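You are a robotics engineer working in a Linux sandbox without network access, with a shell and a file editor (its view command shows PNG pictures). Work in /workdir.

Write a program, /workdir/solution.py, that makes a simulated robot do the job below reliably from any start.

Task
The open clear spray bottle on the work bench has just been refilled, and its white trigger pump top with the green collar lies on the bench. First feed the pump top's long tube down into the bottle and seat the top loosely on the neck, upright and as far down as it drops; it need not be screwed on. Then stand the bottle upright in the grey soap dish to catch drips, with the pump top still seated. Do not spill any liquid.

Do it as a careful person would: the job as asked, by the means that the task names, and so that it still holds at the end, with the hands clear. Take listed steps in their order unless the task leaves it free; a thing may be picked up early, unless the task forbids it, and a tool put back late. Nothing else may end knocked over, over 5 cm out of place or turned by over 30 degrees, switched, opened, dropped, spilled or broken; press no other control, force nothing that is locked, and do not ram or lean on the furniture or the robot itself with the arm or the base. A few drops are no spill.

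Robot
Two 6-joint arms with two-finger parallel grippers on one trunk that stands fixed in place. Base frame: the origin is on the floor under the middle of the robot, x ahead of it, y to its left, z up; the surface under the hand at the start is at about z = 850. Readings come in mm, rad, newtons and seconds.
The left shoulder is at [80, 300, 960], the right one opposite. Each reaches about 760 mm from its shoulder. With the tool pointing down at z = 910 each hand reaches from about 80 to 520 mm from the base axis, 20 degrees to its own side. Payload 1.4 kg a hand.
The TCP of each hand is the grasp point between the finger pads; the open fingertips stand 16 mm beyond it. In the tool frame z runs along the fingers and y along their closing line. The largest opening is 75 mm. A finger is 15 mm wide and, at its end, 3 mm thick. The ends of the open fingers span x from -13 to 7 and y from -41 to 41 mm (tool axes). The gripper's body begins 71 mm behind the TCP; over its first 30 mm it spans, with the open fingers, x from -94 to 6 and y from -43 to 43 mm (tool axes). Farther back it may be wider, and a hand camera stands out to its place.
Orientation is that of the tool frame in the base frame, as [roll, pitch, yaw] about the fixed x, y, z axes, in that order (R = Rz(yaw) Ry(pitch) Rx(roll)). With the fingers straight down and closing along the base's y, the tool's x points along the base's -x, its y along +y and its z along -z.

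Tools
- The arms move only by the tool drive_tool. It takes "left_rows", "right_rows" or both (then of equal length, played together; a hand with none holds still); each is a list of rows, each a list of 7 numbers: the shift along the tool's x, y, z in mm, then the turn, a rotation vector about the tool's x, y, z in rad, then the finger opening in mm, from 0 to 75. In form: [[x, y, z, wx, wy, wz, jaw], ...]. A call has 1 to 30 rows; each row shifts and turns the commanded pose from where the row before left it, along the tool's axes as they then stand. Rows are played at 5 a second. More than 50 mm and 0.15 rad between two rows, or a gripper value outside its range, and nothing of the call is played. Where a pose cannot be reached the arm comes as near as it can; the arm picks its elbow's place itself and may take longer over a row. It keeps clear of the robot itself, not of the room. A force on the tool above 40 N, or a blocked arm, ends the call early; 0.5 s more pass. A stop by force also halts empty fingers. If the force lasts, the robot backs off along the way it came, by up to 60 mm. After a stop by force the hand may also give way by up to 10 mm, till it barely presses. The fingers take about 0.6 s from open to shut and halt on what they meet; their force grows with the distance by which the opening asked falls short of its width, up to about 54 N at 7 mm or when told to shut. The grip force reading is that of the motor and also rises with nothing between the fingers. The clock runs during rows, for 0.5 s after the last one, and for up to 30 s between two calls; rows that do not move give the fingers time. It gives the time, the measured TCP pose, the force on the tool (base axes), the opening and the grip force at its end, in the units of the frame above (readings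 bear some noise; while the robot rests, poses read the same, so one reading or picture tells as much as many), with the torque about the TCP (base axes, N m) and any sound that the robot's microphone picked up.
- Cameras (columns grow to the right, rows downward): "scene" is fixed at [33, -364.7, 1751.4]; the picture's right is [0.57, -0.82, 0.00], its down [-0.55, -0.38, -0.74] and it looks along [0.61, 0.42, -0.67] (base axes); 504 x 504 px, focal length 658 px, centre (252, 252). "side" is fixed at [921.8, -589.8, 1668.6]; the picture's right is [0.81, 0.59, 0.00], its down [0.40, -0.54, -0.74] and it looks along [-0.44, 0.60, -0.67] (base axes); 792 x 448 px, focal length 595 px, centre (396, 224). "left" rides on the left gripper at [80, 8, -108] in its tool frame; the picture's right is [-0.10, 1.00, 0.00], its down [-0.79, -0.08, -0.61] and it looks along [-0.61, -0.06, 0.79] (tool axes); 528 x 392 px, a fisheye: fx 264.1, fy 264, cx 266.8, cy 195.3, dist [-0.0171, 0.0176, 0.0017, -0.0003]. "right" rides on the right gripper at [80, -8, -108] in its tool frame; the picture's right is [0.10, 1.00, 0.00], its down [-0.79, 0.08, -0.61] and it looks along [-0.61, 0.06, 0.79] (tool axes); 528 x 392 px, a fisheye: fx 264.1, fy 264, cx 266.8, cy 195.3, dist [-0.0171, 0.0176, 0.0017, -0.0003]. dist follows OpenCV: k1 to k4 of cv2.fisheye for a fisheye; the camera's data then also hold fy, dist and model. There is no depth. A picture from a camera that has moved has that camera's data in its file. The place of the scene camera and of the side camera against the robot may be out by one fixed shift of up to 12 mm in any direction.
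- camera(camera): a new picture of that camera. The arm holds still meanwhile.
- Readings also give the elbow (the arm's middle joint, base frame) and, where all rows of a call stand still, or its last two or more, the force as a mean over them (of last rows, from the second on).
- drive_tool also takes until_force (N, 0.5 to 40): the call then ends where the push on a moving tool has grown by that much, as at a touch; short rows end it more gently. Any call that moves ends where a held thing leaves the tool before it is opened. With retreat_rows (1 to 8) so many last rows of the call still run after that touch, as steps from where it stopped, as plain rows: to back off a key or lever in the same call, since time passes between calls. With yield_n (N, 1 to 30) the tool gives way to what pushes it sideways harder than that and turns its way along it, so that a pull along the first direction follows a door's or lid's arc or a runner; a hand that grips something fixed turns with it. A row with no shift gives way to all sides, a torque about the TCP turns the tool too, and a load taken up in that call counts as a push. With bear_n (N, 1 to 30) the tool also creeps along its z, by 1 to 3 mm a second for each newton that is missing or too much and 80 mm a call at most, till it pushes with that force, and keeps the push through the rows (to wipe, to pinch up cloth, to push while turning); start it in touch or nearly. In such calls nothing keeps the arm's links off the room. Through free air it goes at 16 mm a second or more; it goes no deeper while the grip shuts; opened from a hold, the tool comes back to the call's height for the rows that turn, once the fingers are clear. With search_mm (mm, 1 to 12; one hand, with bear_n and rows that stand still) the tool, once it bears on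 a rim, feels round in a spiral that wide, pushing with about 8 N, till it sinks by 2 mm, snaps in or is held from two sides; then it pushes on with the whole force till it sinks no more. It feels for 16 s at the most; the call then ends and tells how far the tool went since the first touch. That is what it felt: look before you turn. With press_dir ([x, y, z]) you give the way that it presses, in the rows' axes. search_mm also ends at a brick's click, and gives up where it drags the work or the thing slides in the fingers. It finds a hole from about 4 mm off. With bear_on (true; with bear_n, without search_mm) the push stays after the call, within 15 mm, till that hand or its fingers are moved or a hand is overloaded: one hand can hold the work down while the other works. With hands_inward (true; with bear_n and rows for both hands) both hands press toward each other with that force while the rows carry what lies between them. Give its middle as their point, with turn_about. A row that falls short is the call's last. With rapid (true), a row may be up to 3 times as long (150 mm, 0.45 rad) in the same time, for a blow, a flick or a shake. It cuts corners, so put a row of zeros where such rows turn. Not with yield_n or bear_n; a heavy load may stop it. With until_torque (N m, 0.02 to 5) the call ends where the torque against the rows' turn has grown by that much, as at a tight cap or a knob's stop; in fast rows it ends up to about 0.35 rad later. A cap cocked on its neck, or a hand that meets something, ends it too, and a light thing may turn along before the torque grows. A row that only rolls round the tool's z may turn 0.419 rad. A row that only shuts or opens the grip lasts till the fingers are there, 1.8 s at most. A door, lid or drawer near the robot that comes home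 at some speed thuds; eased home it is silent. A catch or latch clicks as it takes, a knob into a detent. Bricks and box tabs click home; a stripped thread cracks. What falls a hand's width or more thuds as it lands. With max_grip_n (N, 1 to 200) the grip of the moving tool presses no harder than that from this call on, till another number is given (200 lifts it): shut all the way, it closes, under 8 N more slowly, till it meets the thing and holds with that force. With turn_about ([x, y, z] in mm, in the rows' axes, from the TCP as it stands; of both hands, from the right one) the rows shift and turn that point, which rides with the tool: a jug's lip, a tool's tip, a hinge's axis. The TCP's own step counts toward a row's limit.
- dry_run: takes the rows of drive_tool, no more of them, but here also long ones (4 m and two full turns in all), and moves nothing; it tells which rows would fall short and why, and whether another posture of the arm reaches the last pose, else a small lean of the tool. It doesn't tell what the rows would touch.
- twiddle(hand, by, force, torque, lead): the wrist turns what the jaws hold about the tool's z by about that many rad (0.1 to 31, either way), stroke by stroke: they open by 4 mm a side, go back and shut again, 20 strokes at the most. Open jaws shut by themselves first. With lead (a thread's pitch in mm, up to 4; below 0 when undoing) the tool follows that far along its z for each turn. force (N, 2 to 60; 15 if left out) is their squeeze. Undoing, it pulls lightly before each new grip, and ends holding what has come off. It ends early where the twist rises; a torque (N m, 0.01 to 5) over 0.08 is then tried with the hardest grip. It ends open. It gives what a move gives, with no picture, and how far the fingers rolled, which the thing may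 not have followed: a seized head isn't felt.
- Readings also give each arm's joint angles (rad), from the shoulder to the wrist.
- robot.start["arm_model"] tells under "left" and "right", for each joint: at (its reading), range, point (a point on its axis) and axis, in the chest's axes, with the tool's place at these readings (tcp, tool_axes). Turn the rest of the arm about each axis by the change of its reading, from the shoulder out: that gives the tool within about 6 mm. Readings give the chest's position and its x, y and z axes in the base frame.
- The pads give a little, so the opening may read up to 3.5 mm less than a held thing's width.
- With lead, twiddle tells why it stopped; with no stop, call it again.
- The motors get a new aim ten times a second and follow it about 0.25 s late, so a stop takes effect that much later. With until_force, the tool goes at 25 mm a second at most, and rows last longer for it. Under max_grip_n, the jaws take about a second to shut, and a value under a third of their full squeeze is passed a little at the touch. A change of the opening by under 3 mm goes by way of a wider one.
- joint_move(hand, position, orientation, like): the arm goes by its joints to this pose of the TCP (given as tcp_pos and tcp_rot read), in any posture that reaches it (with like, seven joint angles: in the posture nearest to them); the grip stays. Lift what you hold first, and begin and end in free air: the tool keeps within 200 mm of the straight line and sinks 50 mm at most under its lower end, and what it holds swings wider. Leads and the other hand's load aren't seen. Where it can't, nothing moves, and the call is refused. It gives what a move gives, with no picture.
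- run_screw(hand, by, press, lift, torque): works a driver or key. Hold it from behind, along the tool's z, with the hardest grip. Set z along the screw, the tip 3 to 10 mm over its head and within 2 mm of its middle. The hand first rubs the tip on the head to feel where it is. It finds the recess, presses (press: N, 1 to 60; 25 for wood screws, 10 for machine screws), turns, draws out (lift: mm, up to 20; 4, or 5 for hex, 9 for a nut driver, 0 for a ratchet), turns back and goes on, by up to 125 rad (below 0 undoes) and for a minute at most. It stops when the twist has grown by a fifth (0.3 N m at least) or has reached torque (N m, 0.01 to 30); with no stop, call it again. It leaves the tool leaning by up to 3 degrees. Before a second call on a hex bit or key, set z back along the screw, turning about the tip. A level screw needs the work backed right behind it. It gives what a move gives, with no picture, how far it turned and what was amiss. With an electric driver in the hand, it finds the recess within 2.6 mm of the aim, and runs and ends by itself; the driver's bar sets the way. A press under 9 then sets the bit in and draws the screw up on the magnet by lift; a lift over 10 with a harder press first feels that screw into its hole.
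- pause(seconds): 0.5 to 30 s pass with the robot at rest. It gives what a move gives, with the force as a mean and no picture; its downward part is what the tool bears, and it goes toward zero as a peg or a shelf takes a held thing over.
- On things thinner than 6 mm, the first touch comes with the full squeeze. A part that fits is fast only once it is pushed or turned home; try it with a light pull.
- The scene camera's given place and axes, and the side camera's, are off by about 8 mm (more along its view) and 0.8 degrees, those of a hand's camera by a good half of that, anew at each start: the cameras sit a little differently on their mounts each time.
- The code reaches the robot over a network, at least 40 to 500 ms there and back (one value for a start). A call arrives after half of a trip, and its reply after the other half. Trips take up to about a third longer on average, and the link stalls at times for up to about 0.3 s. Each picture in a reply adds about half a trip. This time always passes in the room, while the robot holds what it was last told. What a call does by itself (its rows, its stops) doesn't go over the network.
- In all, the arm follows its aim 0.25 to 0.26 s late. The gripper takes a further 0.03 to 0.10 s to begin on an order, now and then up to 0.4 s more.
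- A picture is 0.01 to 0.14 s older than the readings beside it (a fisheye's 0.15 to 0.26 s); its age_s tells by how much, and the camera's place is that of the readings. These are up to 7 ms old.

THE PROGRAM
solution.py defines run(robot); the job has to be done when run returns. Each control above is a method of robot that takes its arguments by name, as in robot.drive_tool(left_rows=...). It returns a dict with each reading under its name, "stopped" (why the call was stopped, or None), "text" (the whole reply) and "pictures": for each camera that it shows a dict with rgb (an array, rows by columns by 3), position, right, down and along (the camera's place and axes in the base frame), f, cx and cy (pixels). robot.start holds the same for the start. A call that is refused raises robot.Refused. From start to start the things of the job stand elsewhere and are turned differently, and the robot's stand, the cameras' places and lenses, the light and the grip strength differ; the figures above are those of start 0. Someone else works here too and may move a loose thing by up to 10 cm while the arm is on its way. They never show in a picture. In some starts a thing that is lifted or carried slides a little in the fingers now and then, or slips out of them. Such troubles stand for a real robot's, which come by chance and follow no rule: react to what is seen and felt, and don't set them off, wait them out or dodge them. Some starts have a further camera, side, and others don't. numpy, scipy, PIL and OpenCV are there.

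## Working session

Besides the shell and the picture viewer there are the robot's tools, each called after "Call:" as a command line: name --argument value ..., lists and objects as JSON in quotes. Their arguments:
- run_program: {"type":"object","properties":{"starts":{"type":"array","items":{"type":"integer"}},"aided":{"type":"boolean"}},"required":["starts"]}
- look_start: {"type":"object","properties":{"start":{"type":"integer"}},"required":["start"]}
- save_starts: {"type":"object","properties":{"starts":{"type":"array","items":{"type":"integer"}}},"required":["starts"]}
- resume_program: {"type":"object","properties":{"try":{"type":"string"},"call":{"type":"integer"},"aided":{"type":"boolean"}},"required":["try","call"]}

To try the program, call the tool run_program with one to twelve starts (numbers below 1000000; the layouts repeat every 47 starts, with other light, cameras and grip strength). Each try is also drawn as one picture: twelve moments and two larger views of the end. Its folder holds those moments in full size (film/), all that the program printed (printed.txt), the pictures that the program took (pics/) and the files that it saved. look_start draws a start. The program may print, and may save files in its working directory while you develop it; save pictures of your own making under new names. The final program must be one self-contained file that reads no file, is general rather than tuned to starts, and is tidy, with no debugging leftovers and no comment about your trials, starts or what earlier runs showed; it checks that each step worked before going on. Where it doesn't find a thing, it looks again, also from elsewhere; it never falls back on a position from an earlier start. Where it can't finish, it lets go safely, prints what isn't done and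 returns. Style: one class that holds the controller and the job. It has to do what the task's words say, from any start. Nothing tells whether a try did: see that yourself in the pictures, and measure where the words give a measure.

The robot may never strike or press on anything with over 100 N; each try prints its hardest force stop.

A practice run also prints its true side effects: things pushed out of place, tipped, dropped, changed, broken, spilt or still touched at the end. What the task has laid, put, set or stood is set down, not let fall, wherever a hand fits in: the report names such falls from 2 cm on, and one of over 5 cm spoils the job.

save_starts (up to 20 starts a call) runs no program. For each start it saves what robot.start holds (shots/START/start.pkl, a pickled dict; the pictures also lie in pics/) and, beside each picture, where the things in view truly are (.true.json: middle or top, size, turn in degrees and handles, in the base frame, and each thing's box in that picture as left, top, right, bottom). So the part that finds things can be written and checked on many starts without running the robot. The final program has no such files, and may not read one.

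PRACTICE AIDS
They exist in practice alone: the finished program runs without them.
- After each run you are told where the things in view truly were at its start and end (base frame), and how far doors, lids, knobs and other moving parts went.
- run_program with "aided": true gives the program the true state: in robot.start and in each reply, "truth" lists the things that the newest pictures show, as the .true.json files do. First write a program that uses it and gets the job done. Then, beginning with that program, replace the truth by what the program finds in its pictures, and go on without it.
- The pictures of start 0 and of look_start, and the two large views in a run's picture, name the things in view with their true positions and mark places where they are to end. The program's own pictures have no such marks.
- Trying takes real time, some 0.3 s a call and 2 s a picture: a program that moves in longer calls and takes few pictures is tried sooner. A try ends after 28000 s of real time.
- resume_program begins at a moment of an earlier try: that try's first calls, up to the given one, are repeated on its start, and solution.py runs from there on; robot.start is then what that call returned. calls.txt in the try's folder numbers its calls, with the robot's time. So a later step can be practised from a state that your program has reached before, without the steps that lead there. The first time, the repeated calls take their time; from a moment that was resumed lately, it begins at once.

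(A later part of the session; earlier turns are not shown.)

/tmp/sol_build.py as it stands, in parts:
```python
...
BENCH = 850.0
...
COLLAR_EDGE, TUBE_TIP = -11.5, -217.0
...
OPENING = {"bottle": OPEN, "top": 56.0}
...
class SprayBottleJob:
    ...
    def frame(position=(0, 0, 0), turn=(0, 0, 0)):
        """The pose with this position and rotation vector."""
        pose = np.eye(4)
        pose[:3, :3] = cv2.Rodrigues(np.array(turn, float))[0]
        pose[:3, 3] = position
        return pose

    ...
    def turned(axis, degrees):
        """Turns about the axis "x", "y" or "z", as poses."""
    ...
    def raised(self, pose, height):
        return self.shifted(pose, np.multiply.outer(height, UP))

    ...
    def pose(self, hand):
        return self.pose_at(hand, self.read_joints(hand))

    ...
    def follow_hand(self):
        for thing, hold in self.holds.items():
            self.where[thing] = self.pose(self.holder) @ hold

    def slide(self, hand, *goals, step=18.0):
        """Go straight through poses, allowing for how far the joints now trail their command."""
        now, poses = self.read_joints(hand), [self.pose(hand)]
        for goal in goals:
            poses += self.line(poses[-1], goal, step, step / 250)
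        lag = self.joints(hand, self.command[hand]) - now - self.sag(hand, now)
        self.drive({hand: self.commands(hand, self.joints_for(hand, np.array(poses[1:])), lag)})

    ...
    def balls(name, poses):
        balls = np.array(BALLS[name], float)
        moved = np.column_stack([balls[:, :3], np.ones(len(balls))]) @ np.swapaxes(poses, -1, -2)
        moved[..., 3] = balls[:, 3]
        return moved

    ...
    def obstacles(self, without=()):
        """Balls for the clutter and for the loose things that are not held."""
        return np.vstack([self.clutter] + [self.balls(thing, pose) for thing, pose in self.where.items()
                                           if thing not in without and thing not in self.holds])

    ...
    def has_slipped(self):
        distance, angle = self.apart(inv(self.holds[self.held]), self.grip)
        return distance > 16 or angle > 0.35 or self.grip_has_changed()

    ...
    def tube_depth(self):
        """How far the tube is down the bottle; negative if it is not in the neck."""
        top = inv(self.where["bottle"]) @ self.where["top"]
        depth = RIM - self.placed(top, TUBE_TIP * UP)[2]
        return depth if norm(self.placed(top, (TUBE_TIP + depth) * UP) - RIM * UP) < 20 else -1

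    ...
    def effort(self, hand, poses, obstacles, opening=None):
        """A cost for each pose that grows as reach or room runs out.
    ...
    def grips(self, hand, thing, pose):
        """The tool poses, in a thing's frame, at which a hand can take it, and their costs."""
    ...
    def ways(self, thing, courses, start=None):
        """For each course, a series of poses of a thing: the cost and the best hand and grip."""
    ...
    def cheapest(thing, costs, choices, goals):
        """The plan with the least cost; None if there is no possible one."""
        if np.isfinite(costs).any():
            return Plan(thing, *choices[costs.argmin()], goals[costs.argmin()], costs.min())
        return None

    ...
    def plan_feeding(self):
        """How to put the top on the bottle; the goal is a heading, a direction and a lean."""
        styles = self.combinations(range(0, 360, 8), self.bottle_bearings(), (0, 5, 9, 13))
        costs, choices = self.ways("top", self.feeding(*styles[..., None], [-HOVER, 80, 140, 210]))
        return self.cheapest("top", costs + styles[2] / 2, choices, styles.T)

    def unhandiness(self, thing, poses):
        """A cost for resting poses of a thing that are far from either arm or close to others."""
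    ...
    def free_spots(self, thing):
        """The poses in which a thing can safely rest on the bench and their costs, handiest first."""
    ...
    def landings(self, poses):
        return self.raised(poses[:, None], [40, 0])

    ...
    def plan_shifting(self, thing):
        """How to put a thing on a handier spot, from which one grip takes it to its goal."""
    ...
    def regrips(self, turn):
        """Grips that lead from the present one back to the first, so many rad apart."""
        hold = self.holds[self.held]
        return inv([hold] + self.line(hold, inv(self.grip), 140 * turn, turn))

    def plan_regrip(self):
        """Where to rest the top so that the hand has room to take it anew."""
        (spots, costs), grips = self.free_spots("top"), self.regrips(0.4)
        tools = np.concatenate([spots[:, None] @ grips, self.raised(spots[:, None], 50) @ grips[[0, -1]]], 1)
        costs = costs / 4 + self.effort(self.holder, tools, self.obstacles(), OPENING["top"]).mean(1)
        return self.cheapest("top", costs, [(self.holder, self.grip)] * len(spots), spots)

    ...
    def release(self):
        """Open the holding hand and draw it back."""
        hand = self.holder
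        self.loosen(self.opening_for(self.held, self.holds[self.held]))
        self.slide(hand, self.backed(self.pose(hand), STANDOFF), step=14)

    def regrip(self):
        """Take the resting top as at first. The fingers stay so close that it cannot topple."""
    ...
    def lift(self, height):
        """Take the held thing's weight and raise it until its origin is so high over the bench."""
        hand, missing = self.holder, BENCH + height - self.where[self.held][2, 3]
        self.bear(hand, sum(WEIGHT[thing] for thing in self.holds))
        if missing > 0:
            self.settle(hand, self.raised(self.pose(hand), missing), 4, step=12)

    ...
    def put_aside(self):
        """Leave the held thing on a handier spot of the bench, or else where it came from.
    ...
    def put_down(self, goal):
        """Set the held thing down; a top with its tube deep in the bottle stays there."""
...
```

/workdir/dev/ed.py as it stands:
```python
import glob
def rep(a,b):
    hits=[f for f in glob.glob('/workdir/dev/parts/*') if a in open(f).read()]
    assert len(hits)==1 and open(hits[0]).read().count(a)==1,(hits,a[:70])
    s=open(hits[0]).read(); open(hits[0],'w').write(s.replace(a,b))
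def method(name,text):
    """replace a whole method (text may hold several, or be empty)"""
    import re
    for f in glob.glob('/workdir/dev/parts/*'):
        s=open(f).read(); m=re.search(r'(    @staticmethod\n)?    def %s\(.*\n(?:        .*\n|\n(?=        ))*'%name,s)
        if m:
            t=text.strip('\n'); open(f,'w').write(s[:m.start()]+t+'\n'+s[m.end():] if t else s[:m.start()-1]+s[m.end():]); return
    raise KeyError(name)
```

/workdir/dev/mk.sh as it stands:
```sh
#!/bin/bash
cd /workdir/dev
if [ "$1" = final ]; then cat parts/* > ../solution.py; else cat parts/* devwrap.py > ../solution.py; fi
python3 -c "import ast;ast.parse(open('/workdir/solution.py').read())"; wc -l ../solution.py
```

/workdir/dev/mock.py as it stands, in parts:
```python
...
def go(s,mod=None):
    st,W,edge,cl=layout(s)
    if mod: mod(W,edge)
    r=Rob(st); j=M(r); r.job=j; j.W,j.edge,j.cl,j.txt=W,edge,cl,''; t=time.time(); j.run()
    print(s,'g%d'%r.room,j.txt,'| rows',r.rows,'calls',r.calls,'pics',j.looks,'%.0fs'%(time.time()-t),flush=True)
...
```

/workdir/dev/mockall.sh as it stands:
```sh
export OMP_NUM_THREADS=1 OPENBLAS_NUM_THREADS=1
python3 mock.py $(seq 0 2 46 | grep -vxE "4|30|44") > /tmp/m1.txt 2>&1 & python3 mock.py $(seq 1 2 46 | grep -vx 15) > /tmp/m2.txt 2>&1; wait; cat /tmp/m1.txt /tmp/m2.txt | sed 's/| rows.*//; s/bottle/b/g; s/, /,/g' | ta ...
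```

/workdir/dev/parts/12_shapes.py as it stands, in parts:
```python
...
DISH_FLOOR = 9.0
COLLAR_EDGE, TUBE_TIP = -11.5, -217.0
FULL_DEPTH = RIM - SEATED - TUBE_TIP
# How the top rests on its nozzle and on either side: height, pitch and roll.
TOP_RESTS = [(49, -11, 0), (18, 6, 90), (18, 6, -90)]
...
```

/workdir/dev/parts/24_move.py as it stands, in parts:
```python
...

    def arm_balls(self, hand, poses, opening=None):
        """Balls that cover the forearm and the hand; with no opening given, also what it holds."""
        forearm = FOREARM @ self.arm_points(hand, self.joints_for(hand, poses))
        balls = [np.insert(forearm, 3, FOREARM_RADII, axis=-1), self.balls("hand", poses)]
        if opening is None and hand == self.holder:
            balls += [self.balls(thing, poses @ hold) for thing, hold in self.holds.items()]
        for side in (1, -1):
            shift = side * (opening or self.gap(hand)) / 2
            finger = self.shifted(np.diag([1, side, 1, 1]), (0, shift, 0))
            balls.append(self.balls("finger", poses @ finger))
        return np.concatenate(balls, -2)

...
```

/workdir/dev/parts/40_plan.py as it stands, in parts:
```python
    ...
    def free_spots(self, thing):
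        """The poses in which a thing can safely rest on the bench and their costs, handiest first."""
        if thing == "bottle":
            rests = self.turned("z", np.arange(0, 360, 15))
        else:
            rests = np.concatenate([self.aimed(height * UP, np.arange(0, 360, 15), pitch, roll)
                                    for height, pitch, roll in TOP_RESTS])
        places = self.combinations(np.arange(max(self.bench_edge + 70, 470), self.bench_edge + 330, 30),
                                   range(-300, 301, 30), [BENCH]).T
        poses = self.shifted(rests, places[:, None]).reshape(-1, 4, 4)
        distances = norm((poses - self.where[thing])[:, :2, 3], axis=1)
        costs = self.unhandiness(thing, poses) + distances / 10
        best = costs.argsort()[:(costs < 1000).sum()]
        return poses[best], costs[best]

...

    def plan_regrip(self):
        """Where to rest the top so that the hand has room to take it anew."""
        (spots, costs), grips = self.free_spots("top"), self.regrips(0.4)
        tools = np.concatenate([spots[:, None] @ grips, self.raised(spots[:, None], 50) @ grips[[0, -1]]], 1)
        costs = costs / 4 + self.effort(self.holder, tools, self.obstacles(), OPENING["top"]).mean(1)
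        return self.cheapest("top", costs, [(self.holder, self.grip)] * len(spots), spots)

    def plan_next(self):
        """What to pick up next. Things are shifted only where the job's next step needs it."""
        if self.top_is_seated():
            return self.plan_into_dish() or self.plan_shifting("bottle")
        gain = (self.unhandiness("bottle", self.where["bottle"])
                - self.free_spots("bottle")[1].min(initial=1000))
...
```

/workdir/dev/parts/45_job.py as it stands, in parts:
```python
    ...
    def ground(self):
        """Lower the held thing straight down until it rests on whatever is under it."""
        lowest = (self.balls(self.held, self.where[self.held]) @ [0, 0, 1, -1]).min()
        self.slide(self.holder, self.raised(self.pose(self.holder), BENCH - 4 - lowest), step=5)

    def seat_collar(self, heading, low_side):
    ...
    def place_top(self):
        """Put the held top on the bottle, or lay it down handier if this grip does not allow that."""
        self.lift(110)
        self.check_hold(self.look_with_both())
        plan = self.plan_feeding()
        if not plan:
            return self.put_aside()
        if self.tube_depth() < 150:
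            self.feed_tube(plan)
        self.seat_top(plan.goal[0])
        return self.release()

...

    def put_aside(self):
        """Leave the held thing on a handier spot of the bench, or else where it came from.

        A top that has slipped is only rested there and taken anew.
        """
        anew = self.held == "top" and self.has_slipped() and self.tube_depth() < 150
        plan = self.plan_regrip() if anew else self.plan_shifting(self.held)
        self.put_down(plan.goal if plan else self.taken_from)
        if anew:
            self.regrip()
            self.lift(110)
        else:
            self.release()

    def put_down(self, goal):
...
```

```bash
cd /workdir/dev; cat > /tmp/m.py <<'E'
import mock,sys,warnings
from mock import *
warnings.simplefilter('ignore')
class P(M):
    done=False
    def check_hold(s,*a):
        if s.held=='top' and not s.done:
            s.done=True; H=s.holds['top']; out=''
            for a in (-55,-40,-25,25,40,50,60):
                s.holds['top']=s.turned('y',a)@H; s.follow_hand()
                f=s.plan_feeding(); p=s.plan_regrip(); q=None if p or f else s.plan_shifting('top')
                out+=' %d:%s'%(a,'F' if f else 'R' if p else 'S' if q else '---')
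            if '---' in out or 'S' in out: print(s.n,s.edge,out)
            raise KeyboardInterrupt
mock.M=P
for n in range(47):
    if n in (4,15,30,44): continue
    P.n=n
    try: go(n)
    except KeyboardInterrupt: pass
E
time PYTHONPATH=.:$PYTHONPATH python3 /tmp/m.py; grep -h "lift 110" ../runs/0{17,18,19,20,21,24}*/dbg.txt | awk '{if ($10>15||$10<-15||$9>15||$9<-15) print}'
```

```text
0 360.0  -55:R -40:R -25:R 25:R 40:R 50:--- 60:---
1 310.0  -55:R -40:R -25:R 25:R 40:R 50:R 60:---
2 310.0  -55:R -40:R -25:R 25:F 40:R 50:R 60:---
3 410.0  -55:--- -40:R -25:R 25:F 40:R 50:R 60:R
5 360.0  -55:--- -40:R -25:R 25:F 40:R 50:R 60:R
6 310.0  -55:R -40:R -25:R 25:F 40:R 50:R 60:---
7 360.0  -55:R -40:R -25:R 25:F 40:R 50:R 60:---
8 310.0  -55:--- -40:R -25:R 25:F 40:R 50:R 60:R
9 410.0  -55:--- -40:R -25:R 25:F 40:R 50:R 60:R
11 410.0  -55:R -40:R -25:R 25:R 40:R 50:R 60:---
12 360.0  -55:--- -40:R -25:R 25:F 40:R 50:R 60:R
13 360.0  -55:R -40:R -25:R 25:R 40:R 50:R 60:---
14 360.0  -55:R -40:R -25:R 25:R 40:R 50:--- 60:---
16 310.0  -55:R -40:R -25:R 25:R 40:R 50:R 60:---
17 360.0  -55:R -40:R -25:R 25:R 40:R 50:R 60:---
19 360.0  -55:--- -40:R -25:R 25:F 40:R 50:R 60:R
20 310.0  -55:R -40:R -25:R 25:R 40:R 50:R 60:---
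21 310.0  -55:R -40:R -25:R 25:R 40:R 50:R 60:---
22 510.0  -55:S -40:S -25:--- 25:F 40:--- 50:--- 60:---
23 410.0  -55:R -40:R -25:R 25:F 40:R 50:R 60:---
24 360.0  -55:R -40:R -25:R 25:F 40:R 50:R 60:---
25 360.0  -55:R -40:R -25:R 25:F 40:R 50:R 60:---
26 360.0  -55:R -40:R -25:R 25:R 40:R 50:R 60:---
27 360.0  -55:R -40:R -25:R 25:R 40:--- 50:--- 60:---
28 410.0  -55:--- -40:R -25:R 25:F 40:R 50:R 60:R
29 460.0  -55:R -40:R -25:R 25:F 40:R 50:R 60:---
31 310.0  -55:R -40:R -25:R 25:R 40:R 50:R 60:---
32 410.0  -55:--- -40:R -25:R 25:F 40:R 50:R 60:R
33 310.0  -55:R -40:R -25:R 25:F 40:R 50:R 60:---
34 310.0  -55:--- -40:R -25:R 25:F 40:R 50:R 60:R
36 310.0  -55:R -40:R -25:R 25:R 40:R 50:R 60:---
37 310.0  -55:R -40:R -25:R 25:R 40:R 50:--- 60:---
38 310.0  -55:R -40:R -25:R 25:F 40:R 50:R 60:---
40 360.0  -55:R -40:R -25:R 25:R 40:R 50:--- 60:---
41 260.0  -55:R -40:R -25:F 25:R 40:R 50:R 60:---
42 310.0  -55:R -40:R -25:R 25:R 40:R 50:R 60:---
43 460.0  -55:R -40:R -25:R 25:R 40:R 50:R 60:---
45 310.0  -55:R -40:R -25:R 25:R 40:R 50:R 60:---
56 lift 110 ?
58 lift 110 ?
59 lift 110 ?
60 lift 110 ?
62 lift 110 ?
99 lift 110 err 1.3 -0.5 -2.8 / 9 -45 -2
126 lift 110 err 2.4 1.6 -5.2 / 14 -53 1
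207 lift 110 err 0.4 4.0 7.7 / 22 1 0
60 lift 110 ?
real	1m18.976s
user	1m14.938s
sys	0m2.829s
grep: ../runs/017*/dbg.txt: No such file or directory
grep: ../runs/018*/dbg.txt: No such file or directory
grep: ../runs/019*/dbg.txt: No such file or directory
```

```bash
cd /workdir/dev; cat > /tmp/e.py <<'E'
from ed import *
method('plan_regrip','''    def plan_regrip(self):
        """Where to rest the top so that the hand can take it anew, if need be tipped on its nozzle."""
        (spots, unhandy), grips = self.free_spots("top"), self.regrips(0.4)
        for tip in (0, 11, 21, 35, 50):
            rests = spots @ self.frame(NOZZLE) @ self.turned("y", tip) @ self.frame(-NOZZLE)
            tools = [rests[:, None] @ grips, self.raised(rests[:, None], 50) @ grips[[0, -1]]]
            tools = np.concatenate([part[:, :1] if tip else part for part in tools], 1)
            costs = unhandy / 4 + self.effort(self.holder, tools, self.obstacles(), OPENING["top"]).mean(1)
            if np.isfinite(costs).any():
                break
        return self.cheapest("top", costs, [(self.holder, None if tip else self.grip)] * len(spots), rests)
''')
rep('''COLLAR_EDGE, TUBE_TIP = -11.5, -217.0
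''','''COLLAR_EDGE, TUBE_TIP = -11.5, -217.0
NOZZLE = np.array([57.0, 0.0, 41.0])
''')
E
PYTHONPATH=. python3 /tmp/e.py; sed -i "s/'R' if p/'R%.0f'%(s.tilt_of(p.goal)-79) if p/; s/(-55,-40,-25,25,40,50,60)/(40,50,60,75)/; s/if '---' in out or 'S' in out: print(s.n,s.edge,out)/print(s.n,out,end=' | ')/" /tmp/m.py;  time PYTHONPATH=.:$PYTHONPATH python3 /tmp/m.py
```

```text
0  40:R0 50:R11 60:R21 75:R35 | 1  40:R0 50:R0 60:R11 75:R21 | 2  40:R0 50:R0 60:R11 75:R21 | 3  40:R0 50:R0 60:R0 75:R11 | 5  40:R0 50:R0 60:R0 75:R11 | 6  40:R0 50:R0 60:R11 75:R21 | 7  40:R0 50:R0 60:R11 75:R21 | 8  40:R0 50:R0 60:R0 75:R11 | 9  40:R0 50:R0 60:R0 75:R11 | 10  40:R0 50:R0 60:R0 75:R11 | 11  40:R0 50:R0 60:R11 75:R21 | 12  40:R0 50:R0 60:R0 75:R11 | 13  40:R0 50:R0 60:R11 75:R21 | 14  40:R0 50:R11 60:R21 75:R35 | 16  40:R0 50:R0 60:R11 75:R21 | 17  40:R0 50:R0 60:R11 75:R21 | 18  40:R0 50:R0 60:R0 75:R11 | 19  40:R0 50:R0 60:R0 75:R11 | 20  40:R0 50:R0 60:R11 75:R21 | 21  40:R0 50:R0 60:R11 75:R21 | 22  40:R11 50:R11 60:R11 75:R21 | 23  40:R0 50:R0 60:R11 75:R21 | 24  40:R0 50:R0 60:R11 75:R21 | 25  40:R0 50:R0 60:R11 75:R21 | 26  40:R0 50:R0 60:R11 75:R21 | 27  40:--- 50:--- 60:--- 75:--- | 28  40:R0 50:R0 60:R0 75:R11 | 29  40:R0 50:R0 60:R11 75:R21 | 31  40:R0 50:R0 60:R11 75:R21 | 32  40:R0 50:R0 60:R0 75:R11 | 33  40:R0 50:R0 60:R11 75:R21 | 34  40:R0 50:R0 60:R0 75:R11 | 35  40:R0 50:R0 60:R0 75:R11 | 36  40:R0 50:R0 60:R11 75:R21 | 37  40:R0 50:R11 60:R21 75:R35 | 38  40:R0 50:R0 60:R11 75:R21 | 39  40:R0 50:R0 60:R0 75:R11 | 40  40:R0 50:R11 60:R11 75:R35 | 41  40:R0 50:R0 60:R11 75:R21 | 42  40:R0 50:R0 60:R11 75:R21 | 43  40:R0 50:R0 60:R11 75:R21 | 45  40:R0 50:R0 60:R11 75:R21 | 46  40:R0 50:R0 60:R0 75:R11 | 
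real	0m51.738s
user	0m50.168s
sys	0m1.637s
```

```bash
cd /workdir/dev; cat > /tmp/e.py <<'E'
from ed import *
method('plan_regrip','''    def plan_regrip(self):
        """Where to rest the top so that the hand has room to take it anew."""
        (spots, costs), grips = self.free_spots("top"), self.regrips(0.4)
        tools = np.concatenate([spots[:, None] @ grips, self.raised(spots[:, None], 50) @ grips[[0, -1]]], 1)
        costs = costs / 4 + self.effort(self.holder, tools, self.obstacles(), OPENING["top"]).mean(1)
        return self.cheapest("top", costs, [(self.holder, self.grip)] * len(spots), spots)

    def plan_touchdown(self):
        """Where a thing that has slipped too far to be rested comes nearest to it, touching the bench."""
        thing, (spots, unhandy) = self.held, self.free_spots(self.held)
        for grip in self.regrips(0.2):
            poses = spots @ grip @ self.holds[thing]
            poses = self.raised(poses, self.lowest(thing, spots) - self.lowest(thing, poses))
            costs, choices = self.ways(thing, self.landings(poses))
            if np.isfinite(costs).any():
                return self.cheapest(thing, costs + unhandy / 4, choices, poses)
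        return None
''')
rep('''NOZZLE = np.array([57.0, 0.0, 41.0])
''','')
rep('''    def arm_balls(self''','''    def lowest(self, thing, poses):
        return (self.balls(thing, poses) @ [0, 0, 1, -1]).min(-1)

    def arm_balls(self''')
rep('''        lowest = (self.balls(self.held, self.where[self.held]) @ [0, 0, 1, -1]).min()
        self.slide(self.holder, self.raised(self.pose(self.holder), BENCH - 4 - lowest), step=5)
''','''        height = self.lowest(self.held, self.where[self.held]) - BENCH
        self.slide(self.holder, self.raised(self.pose(self.holder), -height - 4), step=5)
''')
method('put_aside','''    def put_aside(self):
        """Leave the held thing on a handier spot of the bench, or else where it came from.

        A top that has slipped is only rested there and taken anew.
        """
        anew = self.held == "top" and self.has_slipped() and self.tube_depth() < 150 and self.plan_regrip()
        plan = anew or self.plan_shifting(self.held) or self.plan_touchdown()
        self.put_down(plan.goal if plan else self.taken_from)
        if anew:
            self.regrip()
            self.lift(110)
        else:
            self.release()
''')
E
PYTHONPATH=. python3 /tmp/e.py; sed -i "s/q=None if p or f else s.plan_shifting('top')/q=None if p or f else s.plan_shifting('top') or s.plan_touchdown()/; s/'S' if q/'S%.0f'%(s.tilt_of(q.goal)-79) if q/; s/(40,50,60,75)/(-55,50,62)/; s/for n in range(47)/for n in (0,3,14,22,27,37,40)/" /tmp/m.py;  time PYTHONPATH=.:$PYTHONPATH python3 /tmp/m.py; python3 mock2.py pivot 22 27 | cut -c1-250; ./mk.sh
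```

```text
0  -55:R0 50:S11 62:S20 | 3  -55:S-4 50:R0 62:S4 | 14  -55:R0 50:S11 62:S20 | 22  -55:S0 50:S0 62:S11 | 27  -55:R17 50:S-3 62:S-3 | 37  -55:R0 50:S11 62:S20 | 40  -55:R0 50:S10 62:S19 | Not done: the bottle is not seen standing in the dish with its top seated.
22 g50  c28 r:top(12,0) REGRIP none [-20.   9.] [ 0.39  1.35  0.    2.23 -1.02  2.3 ] aside[ 760. -270.] c47 r:bottle(-28,0) aside[580.  -0.] c35 l:bottle(-30,0) aside[580.   0.] c35 l:bottle(-75,0) aside[580.  -0.] c35 l:bottle(-75,0) aside[580.  -0
27 g41  c73 r:bottle(29,0) aside[470.  60.] c179 r:top(-90,16) REGRIP[ 470. -120.] d124 aside[ 470. -120.] aside[ 470. -120.] c74 r:top(-90,0) feed[128, 41, 5] ang83 c28 r:bottle(42,-10) | rows 1059 calls 153 pics 117 4s
1562 ../solution.py
real	0m13.350s
user	0m12.866s
sys	0m0.641s
```

```bash
cd /workdir/dev; cat > /tmp/e.py <<'E'
from ed import *
method('plan_touchdown','''    def plan_touchdown(self):
        """Where a top that has pivoted too far to be rested comes nearest to it, touching the bench."""
        spots, later = self.free_spots("top")
        later = later / 4 + self.effort(self.holder, spots @ self.grip, self.obstacles(), OPENING["top"])
        for grip in self.regrips(0.2):
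            poses = spots @ grip @ self.holds["top"]
            poses = self.raised(poses, self.lowest("top", spots) - self.lowest("top", poses))
            costs, choices = self.ways("top", self.landings(poses))
            if np.isfinite(costs + later).any():
                return self.cheapest("top", costs + later, choices, poses)
        return None
''')
rep('''        anew = self.held == "top" and self.has_slipped() and self.tube_depth() < 150 and self.plan_regrip()
        plan = anew or self.plan_shifting(self.held) or self.plan_touchdown()
''','''        slipped = self.held == "top" and self.has_slipped() and self.tube_depth() < 150
        anew = slipped and self.plan_regrip()
        plan = anew or (self.plan_touchdown() if slipped else self.plan_shifting(self.held))
''')
rep('''        """The poses in which a thing can safely rest on the bench and their costs, handiest first."""''',
'''        """Other poses in which a thing can safely rest on the bench and their costs, handiest first."""''')
rep('''        costs = self.unhandiness(thing, poses) + distances / 10
''','''        unmoved = norm(self.balls(thing, poses) - self.balls(thing, self.where[thing]), axis=2).max(1) < 40
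        costs = self.unhandiness(thing, poses) + distances / 10 + 1000 * unmoved
''')
E
PYTHONPATH=. python3 /tmp/e.py; python3 mock2.py pivot 22 27 0 14 | cut -c1-250; ./mk.sh; cp /tmp/m1.txt /tmp/m1o.txt; cp /tmp/m2.txt /tmp/m2o.txt; bash mockall.sh >/dev/null; diff <(cat /tmp/m1o.txt /tmp/m2o.txt | sed 's/| rows.*//') <(cat /tmp/m1.txt /tmp/m2.txt| sed 's/| rows.*//')
```

```text
22 g32  c28 r:top(12,0) REGRIP none [-20.   9.] [ 0.39  1.35  0.    2.23 -1.02  2.3 ] aside[ 611. -303.] c47 r:bottle(-28,10) aside[580.   0.] c55 r:top(24,-8) feed[16, 30, 9] ang85 c11 l:bottle(-9,-10) | rows 866 calls 122 pics 100 2s
27 g41  c73 r:bottle(29,0) aside[470.  60.] c179 r:top(-90,16) REGRIP[ 470. -120.] d124 aside[ 470. -120.] aside[ 470. -120.] c74 r:top(-90,0) feed[128, 41, 5] ang83 c28 r:bottle(42,-10) | rows 1059 calls 153 pics 117 4s
0 g52  c35 r:top(12,-8) REGRIP[ 470. -120.] d166 aside[ 480. -116.] feed[0, 12, 13] ang51 c80 r:bottle(-1,0) aside[500.  -0.] c26 r:bottle(15,-10) | rows 931 calls 131 pics 95 1s
14 g34  c46 r:top(12,-8) REGRIP[ 470. -120.] d166 aside[ 480. -116.] feed[8, 16, 13] ang68 c14 r:bottle(52,-10) | rows 760 calls 104 pics 79 1s
1565 ../solution.py
```

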